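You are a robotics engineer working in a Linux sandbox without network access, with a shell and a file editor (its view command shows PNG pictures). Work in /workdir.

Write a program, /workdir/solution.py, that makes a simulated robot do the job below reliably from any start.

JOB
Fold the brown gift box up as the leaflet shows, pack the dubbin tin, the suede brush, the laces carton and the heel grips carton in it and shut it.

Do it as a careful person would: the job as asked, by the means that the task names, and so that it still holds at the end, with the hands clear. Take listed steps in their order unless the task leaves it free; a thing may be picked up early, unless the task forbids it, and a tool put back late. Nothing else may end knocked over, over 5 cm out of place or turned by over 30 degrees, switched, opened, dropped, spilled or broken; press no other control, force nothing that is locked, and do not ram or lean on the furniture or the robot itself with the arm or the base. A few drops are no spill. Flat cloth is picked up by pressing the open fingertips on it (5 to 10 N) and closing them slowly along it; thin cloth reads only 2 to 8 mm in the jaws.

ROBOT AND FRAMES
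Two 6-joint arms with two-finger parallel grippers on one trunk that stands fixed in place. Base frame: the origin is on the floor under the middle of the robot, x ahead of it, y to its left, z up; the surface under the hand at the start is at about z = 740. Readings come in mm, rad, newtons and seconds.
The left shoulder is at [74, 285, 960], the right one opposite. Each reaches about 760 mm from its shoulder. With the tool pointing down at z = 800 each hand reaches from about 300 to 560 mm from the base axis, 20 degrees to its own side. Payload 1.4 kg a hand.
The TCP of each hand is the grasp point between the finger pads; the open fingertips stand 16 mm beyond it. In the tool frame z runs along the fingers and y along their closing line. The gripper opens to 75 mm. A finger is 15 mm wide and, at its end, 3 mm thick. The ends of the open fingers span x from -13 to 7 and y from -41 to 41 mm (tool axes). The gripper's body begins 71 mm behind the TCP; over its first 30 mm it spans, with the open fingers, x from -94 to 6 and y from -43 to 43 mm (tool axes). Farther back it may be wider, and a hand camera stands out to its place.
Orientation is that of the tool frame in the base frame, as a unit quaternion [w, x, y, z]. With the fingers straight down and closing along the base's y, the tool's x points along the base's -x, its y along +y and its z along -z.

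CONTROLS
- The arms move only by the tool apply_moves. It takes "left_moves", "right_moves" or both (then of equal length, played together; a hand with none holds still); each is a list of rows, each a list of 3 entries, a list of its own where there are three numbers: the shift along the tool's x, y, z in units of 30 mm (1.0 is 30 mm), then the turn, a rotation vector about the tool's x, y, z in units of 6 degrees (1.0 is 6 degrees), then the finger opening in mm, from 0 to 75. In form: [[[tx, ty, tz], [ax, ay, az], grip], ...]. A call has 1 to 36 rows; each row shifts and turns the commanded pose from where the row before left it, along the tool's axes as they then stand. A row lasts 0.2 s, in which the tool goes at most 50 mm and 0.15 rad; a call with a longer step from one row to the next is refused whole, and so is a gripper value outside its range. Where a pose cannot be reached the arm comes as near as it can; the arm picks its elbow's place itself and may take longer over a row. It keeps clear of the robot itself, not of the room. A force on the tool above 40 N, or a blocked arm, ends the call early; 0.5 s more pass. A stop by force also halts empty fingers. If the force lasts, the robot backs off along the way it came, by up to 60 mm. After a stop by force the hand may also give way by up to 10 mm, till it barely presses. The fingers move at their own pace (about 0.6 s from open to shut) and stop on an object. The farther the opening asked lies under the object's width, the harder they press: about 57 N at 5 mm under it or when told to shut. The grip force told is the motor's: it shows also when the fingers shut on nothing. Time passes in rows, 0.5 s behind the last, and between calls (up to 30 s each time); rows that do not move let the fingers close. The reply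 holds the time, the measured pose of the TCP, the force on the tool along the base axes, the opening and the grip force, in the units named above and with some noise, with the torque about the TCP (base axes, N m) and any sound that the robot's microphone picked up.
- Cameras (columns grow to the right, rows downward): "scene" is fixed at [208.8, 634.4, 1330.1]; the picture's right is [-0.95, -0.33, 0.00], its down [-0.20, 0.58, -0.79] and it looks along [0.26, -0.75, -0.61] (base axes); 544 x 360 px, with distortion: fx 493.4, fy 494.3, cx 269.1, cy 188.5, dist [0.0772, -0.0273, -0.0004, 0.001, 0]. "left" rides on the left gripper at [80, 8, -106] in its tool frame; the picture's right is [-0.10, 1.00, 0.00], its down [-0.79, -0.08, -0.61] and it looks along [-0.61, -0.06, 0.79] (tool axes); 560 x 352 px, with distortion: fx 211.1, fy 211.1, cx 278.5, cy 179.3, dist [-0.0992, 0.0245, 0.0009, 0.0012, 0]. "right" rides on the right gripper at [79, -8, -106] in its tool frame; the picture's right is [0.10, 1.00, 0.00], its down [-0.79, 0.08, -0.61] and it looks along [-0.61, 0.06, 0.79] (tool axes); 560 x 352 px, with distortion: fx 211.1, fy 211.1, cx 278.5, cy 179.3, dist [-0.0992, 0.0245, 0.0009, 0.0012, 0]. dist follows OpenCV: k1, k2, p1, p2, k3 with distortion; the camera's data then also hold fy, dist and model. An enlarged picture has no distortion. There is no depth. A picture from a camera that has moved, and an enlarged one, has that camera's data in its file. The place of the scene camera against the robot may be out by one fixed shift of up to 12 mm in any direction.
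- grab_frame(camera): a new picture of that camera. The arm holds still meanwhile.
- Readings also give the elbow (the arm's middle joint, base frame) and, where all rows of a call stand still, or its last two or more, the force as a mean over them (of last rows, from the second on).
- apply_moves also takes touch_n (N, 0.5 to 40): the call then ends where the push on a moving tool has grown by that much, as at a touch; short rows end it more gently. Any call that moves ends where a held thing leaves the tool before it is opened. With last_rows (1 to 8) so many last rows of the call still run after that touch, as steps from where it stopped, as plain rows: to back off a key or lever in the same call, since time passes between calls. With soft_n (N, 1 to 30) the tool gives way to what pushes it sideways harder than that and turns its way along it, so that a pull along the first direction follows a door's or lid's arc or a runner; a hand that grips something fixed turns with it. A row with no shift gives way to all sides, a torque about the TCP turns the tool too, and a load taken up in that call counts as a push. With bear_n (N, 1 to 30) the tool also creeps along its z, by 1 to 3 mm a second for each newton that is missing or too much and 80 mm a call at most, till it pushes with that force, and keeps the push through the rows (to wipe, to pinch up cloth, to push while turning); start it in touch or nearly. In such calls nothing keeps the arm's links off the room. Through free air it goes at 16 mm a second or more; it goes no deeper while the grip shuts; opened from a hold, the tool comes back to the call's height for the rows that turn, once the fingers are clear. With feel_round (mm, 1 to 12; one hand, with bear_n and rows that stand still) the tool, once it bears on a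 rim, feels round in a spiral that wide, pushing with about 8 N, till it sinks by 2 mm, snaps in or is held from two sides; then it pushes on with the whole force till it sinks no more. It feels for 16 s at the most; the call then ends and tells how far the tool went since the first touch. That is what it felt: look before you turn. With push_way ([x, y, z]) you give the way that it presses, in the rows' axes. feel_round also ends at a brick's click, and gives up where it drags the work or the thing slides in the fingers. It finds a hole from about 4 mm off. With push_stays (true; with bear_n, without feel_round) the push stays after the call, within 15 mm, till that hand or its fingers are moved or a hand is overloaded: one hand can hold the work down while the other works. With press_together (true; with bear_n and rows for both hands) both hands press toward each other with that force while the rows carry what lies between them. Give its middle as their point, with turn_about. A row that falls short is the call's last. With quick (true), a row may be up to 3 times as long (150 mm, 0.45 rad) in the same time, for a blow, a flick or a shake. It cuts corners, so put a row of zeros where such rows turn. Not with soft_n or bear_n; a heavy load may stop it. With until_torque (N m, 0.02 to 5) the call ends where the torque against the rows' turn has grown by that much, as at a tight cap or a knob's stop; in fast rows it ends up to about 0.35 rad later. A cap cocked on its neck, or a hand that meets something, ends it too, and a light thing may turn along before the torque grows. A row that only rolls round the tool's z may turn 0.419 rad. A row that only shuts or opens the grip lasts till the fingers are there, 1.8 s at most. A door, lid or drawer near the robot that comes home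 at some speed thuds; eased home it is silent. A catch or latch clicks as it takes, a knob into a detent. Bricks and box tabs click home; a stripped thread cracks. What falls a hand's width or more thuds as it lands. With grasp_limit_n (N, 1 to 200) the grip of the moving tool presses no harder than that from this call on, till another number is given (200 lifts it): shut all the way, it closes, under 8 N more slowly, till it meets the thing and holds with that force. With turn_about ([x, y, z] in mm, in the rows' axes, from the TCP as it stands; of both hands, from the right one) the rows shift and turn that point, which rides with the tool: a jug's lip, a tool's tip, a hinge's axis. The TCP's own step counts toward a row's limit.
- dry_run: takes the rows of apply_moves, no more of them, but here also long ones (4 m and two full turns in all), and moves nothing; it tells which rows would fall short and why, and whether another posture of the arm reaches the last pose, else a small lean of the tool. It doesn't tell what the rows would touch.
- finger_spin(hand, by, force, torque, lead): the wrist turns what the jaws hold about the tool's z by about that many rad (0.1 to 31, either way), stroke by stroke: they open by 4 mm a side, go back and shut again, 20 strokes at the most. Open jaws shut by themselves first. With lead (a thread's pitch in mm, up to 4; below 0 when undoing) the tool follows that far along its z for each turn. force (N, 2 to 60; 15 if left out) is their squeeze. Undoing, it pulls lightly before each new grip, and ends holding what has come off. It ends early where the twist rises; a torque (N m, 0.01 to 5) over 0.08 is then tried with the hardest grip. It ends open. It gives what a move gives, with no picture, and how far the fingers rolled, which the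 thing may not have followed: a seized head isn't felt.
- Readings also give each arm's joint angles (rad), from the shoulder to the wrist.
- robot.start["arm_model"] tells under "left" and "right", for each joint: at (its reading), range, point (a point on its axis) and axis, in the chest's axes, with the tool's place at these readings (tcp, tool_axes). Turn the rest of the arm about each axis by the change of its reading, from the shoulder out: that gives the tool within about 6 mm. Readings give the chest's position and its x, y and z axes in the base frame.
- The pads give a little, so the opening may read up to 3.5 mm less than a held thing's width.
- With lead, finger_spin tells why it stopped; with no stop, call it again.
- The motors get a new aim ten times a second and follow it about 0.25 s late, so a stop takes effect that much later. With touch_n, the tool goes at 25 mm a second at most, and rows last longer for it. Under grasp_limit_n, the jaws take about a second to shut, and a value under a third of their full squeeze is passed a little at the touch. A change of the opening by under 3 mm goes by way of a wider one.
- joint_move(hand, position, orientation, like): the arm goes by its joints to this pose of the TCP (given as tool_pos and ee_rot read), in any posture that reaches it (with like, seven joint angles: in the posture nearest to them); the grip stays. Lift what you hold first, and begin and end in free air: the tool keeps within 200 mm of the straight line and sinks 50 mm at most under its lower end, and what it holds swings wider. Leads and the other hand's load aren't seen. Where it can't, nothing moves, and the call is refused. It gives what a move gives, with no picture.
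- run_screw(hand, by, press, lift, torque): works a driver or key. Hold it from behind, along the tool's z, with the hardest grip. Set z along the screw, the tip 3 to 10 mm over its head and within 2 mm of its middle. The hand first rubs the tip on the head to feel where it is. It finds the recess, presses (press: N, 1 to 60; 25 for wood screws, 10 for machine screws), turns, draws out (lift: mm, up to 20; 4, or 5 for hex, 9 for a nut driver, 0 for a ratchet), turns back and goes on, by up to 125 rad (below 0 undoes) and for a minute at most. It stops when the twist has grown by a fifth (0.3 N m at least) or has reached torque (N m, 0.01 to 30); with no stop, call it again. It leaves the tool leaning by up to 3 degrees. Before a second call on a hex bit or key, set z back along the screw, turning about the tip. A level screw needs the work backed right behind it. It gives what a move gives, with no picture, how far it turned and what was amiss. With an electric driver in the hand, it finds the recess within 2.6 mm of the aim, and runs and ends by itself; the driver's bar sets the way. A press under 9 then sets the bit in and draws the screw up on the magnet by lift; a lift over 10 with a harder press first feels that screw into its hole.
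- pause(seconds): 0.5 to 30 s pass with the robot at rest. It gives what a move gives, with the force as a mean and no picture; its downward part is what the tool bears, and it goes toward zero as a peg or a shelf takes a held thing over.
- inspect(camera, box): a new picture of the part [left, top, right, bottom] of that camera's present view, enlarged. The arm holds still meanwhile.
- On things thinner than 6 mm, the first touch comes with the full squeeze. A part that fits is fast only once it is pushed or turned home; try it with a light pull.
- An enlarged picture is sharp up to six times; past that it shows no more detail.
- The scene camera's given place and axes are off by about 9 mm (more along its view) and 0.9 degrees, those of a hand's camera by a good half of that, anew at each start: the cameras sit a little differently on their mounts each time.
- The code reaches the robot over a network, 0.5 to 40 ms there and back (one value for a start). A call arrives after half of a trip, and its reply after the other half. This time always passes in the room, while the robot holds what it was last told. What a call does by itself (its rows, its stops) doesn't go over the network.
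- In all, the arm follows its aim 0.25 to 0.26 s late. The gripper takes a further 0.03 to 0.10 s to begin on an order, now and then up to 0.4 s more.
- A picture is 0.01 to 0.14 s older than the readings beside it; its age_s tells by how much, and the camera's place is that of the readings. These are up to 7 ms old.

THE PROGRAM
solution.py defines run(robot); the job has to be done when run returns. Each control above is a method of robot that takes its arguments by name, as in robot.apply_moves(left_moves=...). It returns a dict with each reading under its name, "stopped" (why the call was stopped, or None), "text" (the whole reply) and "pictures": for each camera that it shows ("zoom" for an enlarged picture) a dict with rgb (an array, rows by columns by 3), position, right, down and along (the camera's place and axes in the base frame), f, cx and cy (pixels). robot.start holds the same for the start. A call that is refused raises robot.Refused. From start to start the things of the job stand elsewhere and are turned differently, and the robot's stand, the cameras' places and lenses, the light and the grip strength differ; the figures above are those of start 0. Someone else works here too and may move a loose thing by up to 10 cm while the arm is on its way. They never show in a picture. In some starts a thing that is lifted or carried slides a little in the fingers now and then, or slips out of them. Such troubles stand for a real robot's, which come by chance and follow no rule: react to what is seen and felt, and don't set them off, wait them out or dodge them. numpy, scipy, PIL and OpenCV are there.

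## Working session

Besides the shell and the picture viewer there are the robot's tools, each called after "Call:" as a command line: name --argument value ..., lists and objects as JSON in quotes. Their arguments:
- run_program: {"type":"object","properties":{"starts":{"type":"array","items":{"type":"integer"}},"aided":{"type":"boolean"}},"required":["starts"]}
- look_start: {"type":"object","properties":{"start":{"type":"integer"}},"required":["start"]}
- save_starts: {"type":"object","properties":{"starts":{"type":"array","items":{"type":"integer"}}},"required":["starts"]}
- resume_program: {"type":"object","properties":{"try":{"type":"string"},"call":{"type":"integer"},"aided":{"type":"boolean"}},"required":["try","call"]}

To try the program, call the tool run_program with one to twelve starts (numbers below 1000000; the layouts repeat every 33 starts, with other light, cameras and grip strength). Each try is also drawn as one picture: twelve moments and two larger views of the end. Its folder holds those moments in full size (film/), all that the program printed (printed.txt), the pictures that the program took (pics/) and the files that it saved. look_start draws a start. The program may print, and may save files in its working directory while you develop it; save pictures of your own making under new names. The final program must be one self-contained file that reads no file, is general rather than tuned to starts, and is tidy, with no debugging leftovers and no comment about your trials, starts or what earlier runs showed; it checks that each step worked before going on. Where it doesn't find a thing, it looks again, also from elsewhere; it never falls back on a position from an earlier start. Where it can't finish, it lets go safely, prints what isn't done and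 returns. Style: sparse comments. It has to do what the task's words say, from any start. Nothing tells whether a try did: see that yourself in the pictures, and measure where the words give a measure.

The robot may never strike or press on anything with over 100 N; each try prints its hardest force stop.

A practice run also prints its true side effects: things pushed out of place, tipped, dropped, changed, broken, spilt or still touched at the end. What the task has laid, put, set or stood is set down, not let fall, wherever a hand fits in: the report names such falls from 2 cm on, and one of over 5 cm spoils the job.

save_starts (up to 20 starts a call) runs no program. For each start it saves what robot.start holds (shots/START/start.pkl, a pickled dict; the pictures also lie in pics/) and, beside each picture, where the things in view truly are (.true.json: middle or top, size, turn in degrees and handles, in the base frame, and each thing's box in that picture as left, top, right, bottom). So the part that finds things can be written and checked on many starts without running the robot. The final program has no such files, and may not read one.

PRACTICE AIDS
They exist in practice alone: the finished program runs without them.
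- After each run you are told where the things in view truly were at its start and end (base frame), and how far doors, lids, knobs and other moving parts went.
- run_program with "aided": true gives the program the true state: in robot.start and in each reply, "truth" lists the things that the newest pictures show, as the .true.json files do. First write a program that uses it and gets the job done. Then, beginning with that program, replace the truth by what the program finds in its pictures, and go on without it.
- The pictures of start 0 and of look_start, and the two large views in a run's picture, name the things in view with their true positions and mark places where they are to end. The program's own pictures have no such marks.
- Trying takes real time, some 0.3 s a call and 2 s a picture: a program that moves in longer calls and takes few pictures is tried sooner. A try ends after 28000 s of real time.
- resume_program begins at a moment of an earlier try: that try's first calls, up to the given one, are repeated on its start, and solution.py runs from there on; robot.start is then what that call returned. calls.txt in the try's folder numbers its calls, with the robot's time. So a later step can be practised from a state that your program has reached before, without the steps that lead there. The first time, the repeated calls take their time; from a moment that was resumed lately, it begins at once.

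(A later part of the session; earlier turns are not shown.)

```bash
cd /workdir && cp -r src src_v1 && grep -h -i "heard" runs/053*/printed.txt runs/05[2-3]*/calls.txt | head -5; ./py - <<'EOF'
import pickle,glob
for d in ('053','052','069','070'):
    L=pickle.load(open(glob.glob(f'/workdir/runs/{d}*')[0]+'/log.pkl','rb'))
    for n,kw,r,C in L:
        t=r.get('text','')
        if 'heard' in t or r.get('stopped'): print(d,n,[k for k in r if 'sound' in k or 'heard' in k],r.get('stopped'),[l for l in t.split('\n') if 'heard' in l or 'row' in l])
print(r.keys()); print(t)
EOF
cat runs/053*/printed.txt | cut -c1-170 | head -12; cat runs/052*/printed.txt | cut -c1-200 | head -20; cat runs/070*/printed.txt | cut -c1-250
```

```text
233 press 8 at [-58.9   3.4  43.7] err [ 3.1  3.4 -2.8] F [ 1.5  3.2 10.3] w 0.0 38.0 box[392, -3, 741]y-89t0 wt=82 iw=97 fw=89 Rfe=90 Lfe=90 Rbe=84 Lbe=83 Rs=89 Ls=89 heard: click, click
053 apply_moves ['heard'] None ['heard: click, click']
dict_keys(['stopped', 'text', 'clock', 'left_tool_pos', 'left_ee_rot', 'left_ft_force', 'left_mean force', 'left_ft_torque', 'left_gripper_width', 'left_grip_force', 'left_joint angles', 'left_elbow', 'right_tool_pos', 'right_ee_rot', 'right_ft_force', 'right_mean force', 'right_ft_torque', 'right_gripper_width', 'right_grip_force', 'right_joint angles', 'right_elbow', 'chest position', 'chest axes', 'truth', 'pictures'])
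clock: 946.2
left_tool_pos: [469.1, 78.5, 846.4]
left_ee_rot: [-0.004, 0.147, 0.928, -0.341]
left_ft_force: [1.5, -0.6, -3.3]
left_mean force: [1.53, -1.08, -2.21]
left_ft_torque: [0.13, 0.0, 0.02]
left_gripper_width: 0.0
left_grip_force: 0.0
left_joint angles: [0.267, 0.956, 0.0, 1.098, 1.007, 0.88, -0.017]
left_elbow: [287.0, 238.0, 1112.2]
right_tool_pos: [405.5, -72.3, 817.4]
right_ee_rot: [0.062, 0.165, 0.95, 0.259]
right_ft_force: [-1.3, 1.1, -4.5]
right_mean force: [-0.9, 0.37, -3.9]
right_ft_torque: [-0.05, -0.07, -0.07]
right_gripper_width: 69.7
right_grip_force: 0.0
right_joint angles: [0.363, 0.529, 0.0, 1.96, 0.258, 1.194, 0.782]
right_elbow: [203.0, -246.1, 1188.1]
chest position: [0.0, 0.1, 960.1]
chest axes: [[1.0, 0.0, 0.0], [0.0, 1.0, 0.0], [0.0, 0.0, 1.0]]
resumed roll 227
233 press 8 at [-58.9   3.4  43.7] err [ 3.1  3.4 -2.8] F [ 1.5  3.2 10.3] w 0.0 38.0 box[392, -3, 741]y-89t0 wt=82 iw=97 fw=89 Rfe=90 Lfe=90 Rbe=84 Lbe=83 Rs=89 Ls=89 he
235 press 16 at [-58.9   3.6  40.8] err [ 3.1  3.6 -5.7] F [-0.1 -1.5 17. ] w 0.0 37.6 box[392, -2, 741]y-89t0 wt=87 iw=92 fw=90 Rfe=90 Lfe=90 Rbe=84 Lbe=83 Rs=89 Ls=89
237 press 24 at [-58.8   3.7  39.8] err [ 3.2  3.7 -6.7] F [-0.7 -3.3 24.1] w 0.0 37.2 box[392, -2, 741]y-89t0 wt=91 iw=88 fw=90 Rfe=90 Lfe=90 Rbe=84 Lbe=83 Rs=89 Ls=89
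239 press 32 at [-61.2   0.4  34. ] err [  0.8   0.4 -12.5] F [ 0.7 -0.5 30.3] w 0.0 37.5 box[392, -2, 741]y-89t0 wt=94 iw=85 fw=90 Rfe=90 Lfe=90 Rbe=84 Lbe=83 Rs=90 Ls=9
241 up at [-62.4  -2.3  90.2] err [-0.4 -2.3 -1.3] F [-0.5 -2.  -4.4] w 0.0 37.5 box[392, -2, 742]y-89t0 wt=94 fw=89 iw=85 Rbe=84 Lbe=83 Rfe=90 Lfe=90 Rs=90 Ls=90
CKPT seat call 242
resumed front 205
208 tuck at [-39.    4.2  -0.3] err [ 3.5  4.2 -6.8] F [-6.2 -3.2 21.1] w 27.5 4.2 box[391, -5, 741]y-89t0 iw=56 fw=90 wt=98 Rbe=84 Lfe=91 Rfe=91 Lbe=83 Rs=90 Ls=90
210 squeeze 25 at [-59.7   6.6   3.4] err [ 4.3  6.6 -5.1] F [ 5.2  7.6 -1.8] w 18.5 20.1 box[392, -4, 742]y-89t0 iw=87 fw=88 wt=80 bw=1 Rbe=84 Lfe=90 Rfe=90 Lbe=83 Rs=90 Ls=90
212 squeeze 50 at [-63.8   5.9   3.2] err [ 0.2  5.9 -5.3] F [ 4.8  7.5 -2.8] w 8.4 51.2 box[392, -4, 742]y-89t0 fw=90 iw=110 wt=70 bw=1 Rbe=84 Lfe=90 Rfe=90 Lbe=83 Rs=89
214 relax at [-63.8   6.2   2.6] err [ 0.2  6.2 -5.9] F [ 4.8  6.  -3.7] w 9.0 13.2 box[392, -4, 741]y-89t0 fw=90 iw=109 wt=71 bw=1 Rbe=84 Lfe=90 Rfe=90 Lbe=83 Rs=89
216 down at [-65.1   5.9  -0.7] err [-1.1  5.9 -7.2] F [-0.9 -3.2 24.2] w 9.0 13.3 box[392, -4, 741]y-89t0 fw=90 iw=106 wt=75 bw=1 Rbe=84 Lfe=90 Rfe=90 Lbe=83 Rs=89
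218 down at [-65.    5.8  -0.7] err [-1.   5.8 -7.2] F [-2.7 -3.7 25.3] w 9.0 10.2 box[392, -4, 741]y-89t0 fw=90 iw=105 wt=75 bw=1 Rbe=84 Lfe=90 Rfe=90 Lbe=83 Rs=89
220 relax at [-65.1   4.6   2.8] err [-1.1  4.6 -5.7] F [ 2.5  1.2 -4.2] w 9.2 5.4 box[391, -4, 742]y-89t0 fw=90 iw=105 wt=75 bw=1 Rbe=84 Lfe=90 Rfe=90 Lbe=83 Rs=89
222 12 at [-66.1   0.8   3.8] err [-2.1  0.8 -4.7] F [ 0.7  0.8 -3.9] w 12.4 0.5 box[391, -3, 741]y-89t0 fw=90 iw=102 wt=77 bw=1 Rbe=84 Rfe=90 Lfe=90 Lbe=83 Rs=89
225 look left False q=0.33 n=132 box[392, -3, 741]y-89t0 wt=78 iw=101 fw=90 Rbe=84 Rfe=90 Lfe=90 Lbe=83 Rs=89 Ls=89
226 done at [-67.9  -2.   68.4] err [-6.6 -0.8 -3.1] F [ 0.9 -0.1 -3.2] w 30.0 0.1 box[392, -3, 741]y-89t0 wt=78 iw=101 fw=90 Rbe=84 Rfe=90 Lfe=90 Lbe=83 Rs=89 Ls=89
CKPT roll call 227
resumed shut 537
540 look left True q=0.44 n=120 box[432, -9, 741]y247t0 bw=91 lid=57 flap=54 Lbe=90 Rbe=90 Lw=93 Rw=87 Ls=90 wt=94 Rs=90
545 above at [-38.3  -0.9 132.7] err [-0.9 -0.9 -0.8] F [ 0.2 -1.3 -1.9] w 0.0 0.0 box[432, -9, 741]y247t0 bw=91 flap=54 lid=57 Lbe=90 Rbe=90 wt=94 Lw=93 Rw=87 iw=85 fw=89
547 near at [-51.2   3.3 111. ] err [2.4 3.3 1.2] F [1.2 1.  2.9] w 0.0 0.0 box[432, -9, 741]y247t0 flap=54 bw=91 lid=58 wt=94 Lbe=90 Rbe=90 iw=85 fw=89 Lw=93 Rw=87
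549 landed at [-53.6   3.3  90.6] err [ 3.5  3.3 -2.9] F [-1.   1.9  3.3] w 0.0 0.1 box[431, -11, 741]y247t0 flap=57 bw=89 lid=66 wt=94 Lbe=90 fw=89 iw=85 Rbe=90 Lw=93 Ls=90
551 bend at [-43.3   0.8  78.9] err [ 8.2  0.8 -4.3] F [-10.5   1.3   6.2] w 0.0 0.1 box[429, -14, 741]y248t0 flap=87 bw=84 lid=74 wt=94 iw=85 fw=89 Lbe=89 Rbe=89 Lw=93 Rw=87
553 bend at [-40.3  -0.1  75.4] err [ 8.6 -0.1 -4.8] F [-13.3   0.1   7.6] w 0.0 0.0 box[428, -14, 741]y248t0 flap=106 bw=85 lid=75 wt=94 iw=85 fw=89 Lbe=89 Rbe=89 Lw=93 Rw=87
554 backing at [66.   2.7 34.3] err [-2.9  2.7 -0.9] F [ 4.2  6.8 -4.9] w 64.3 3.9 box[428, -14, 741]y248t0 flap=107 bw=85 lid=75 wt=94 iw=85 fw=89 Rw=87 Ls=90 Rs=90
556 lower at [-41.5  -0.2  64.8] err [10.7 -0.2 -1.6] F [-11.8   1.2   6.2] w 0.0 0.0 box[428, -15, 741]y248t0 flap=115 wt=94 bw=85 lid=80 iw=85 fw=89 Ls=90 Rw=87 Rs=90
558 lower at [-43.3  -0.6  50.1] err [11.4 -0.6 -1.2] F [-9.6 -0.1  5. ] w 0.0 0.0 box[428, -15, 741]y248t0 wt=94 flap=117 iw=85 fw=89 bw=86 lid=86 Ls=90 Rw=87 Rs=90
560 off at [-83.1  -3.6  81.6] err [ 2.6 -3.6 -4. ] F [ 0.1  1.8 -4.3] w 0.0 0.0 box[426, -17, 741]y248t0 bw=88 lid=95 wt=94 fw=89 iw=85 flap=84 Ls=90 Rw=88 Rs=90
561 press at [22.4 -0.6 40.2] err [ 6.8 -0.6 -7.7] F [ 3.1 -1.5 15.8] w 70.6 3.8 box[426, -17, 741]y248t0 bw=88 lid=95 wt=94 fw=89 iw=85 flap=84 Ls=90 Rw=88 Rs=90
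564 done at [23.7 -0.1 85.1] err [ 4.1  0.3 -2.8] F [ 0.2 -0.8 -4. ] w 69.7 0.1 box[426, -17, 741]y248t0 bw=88 lid=95 wt=94 fw=89 iw=85 flap=84 Rfe=90 Ls=90 Rw=88 Rs=90
CKPT tuck call 566
```

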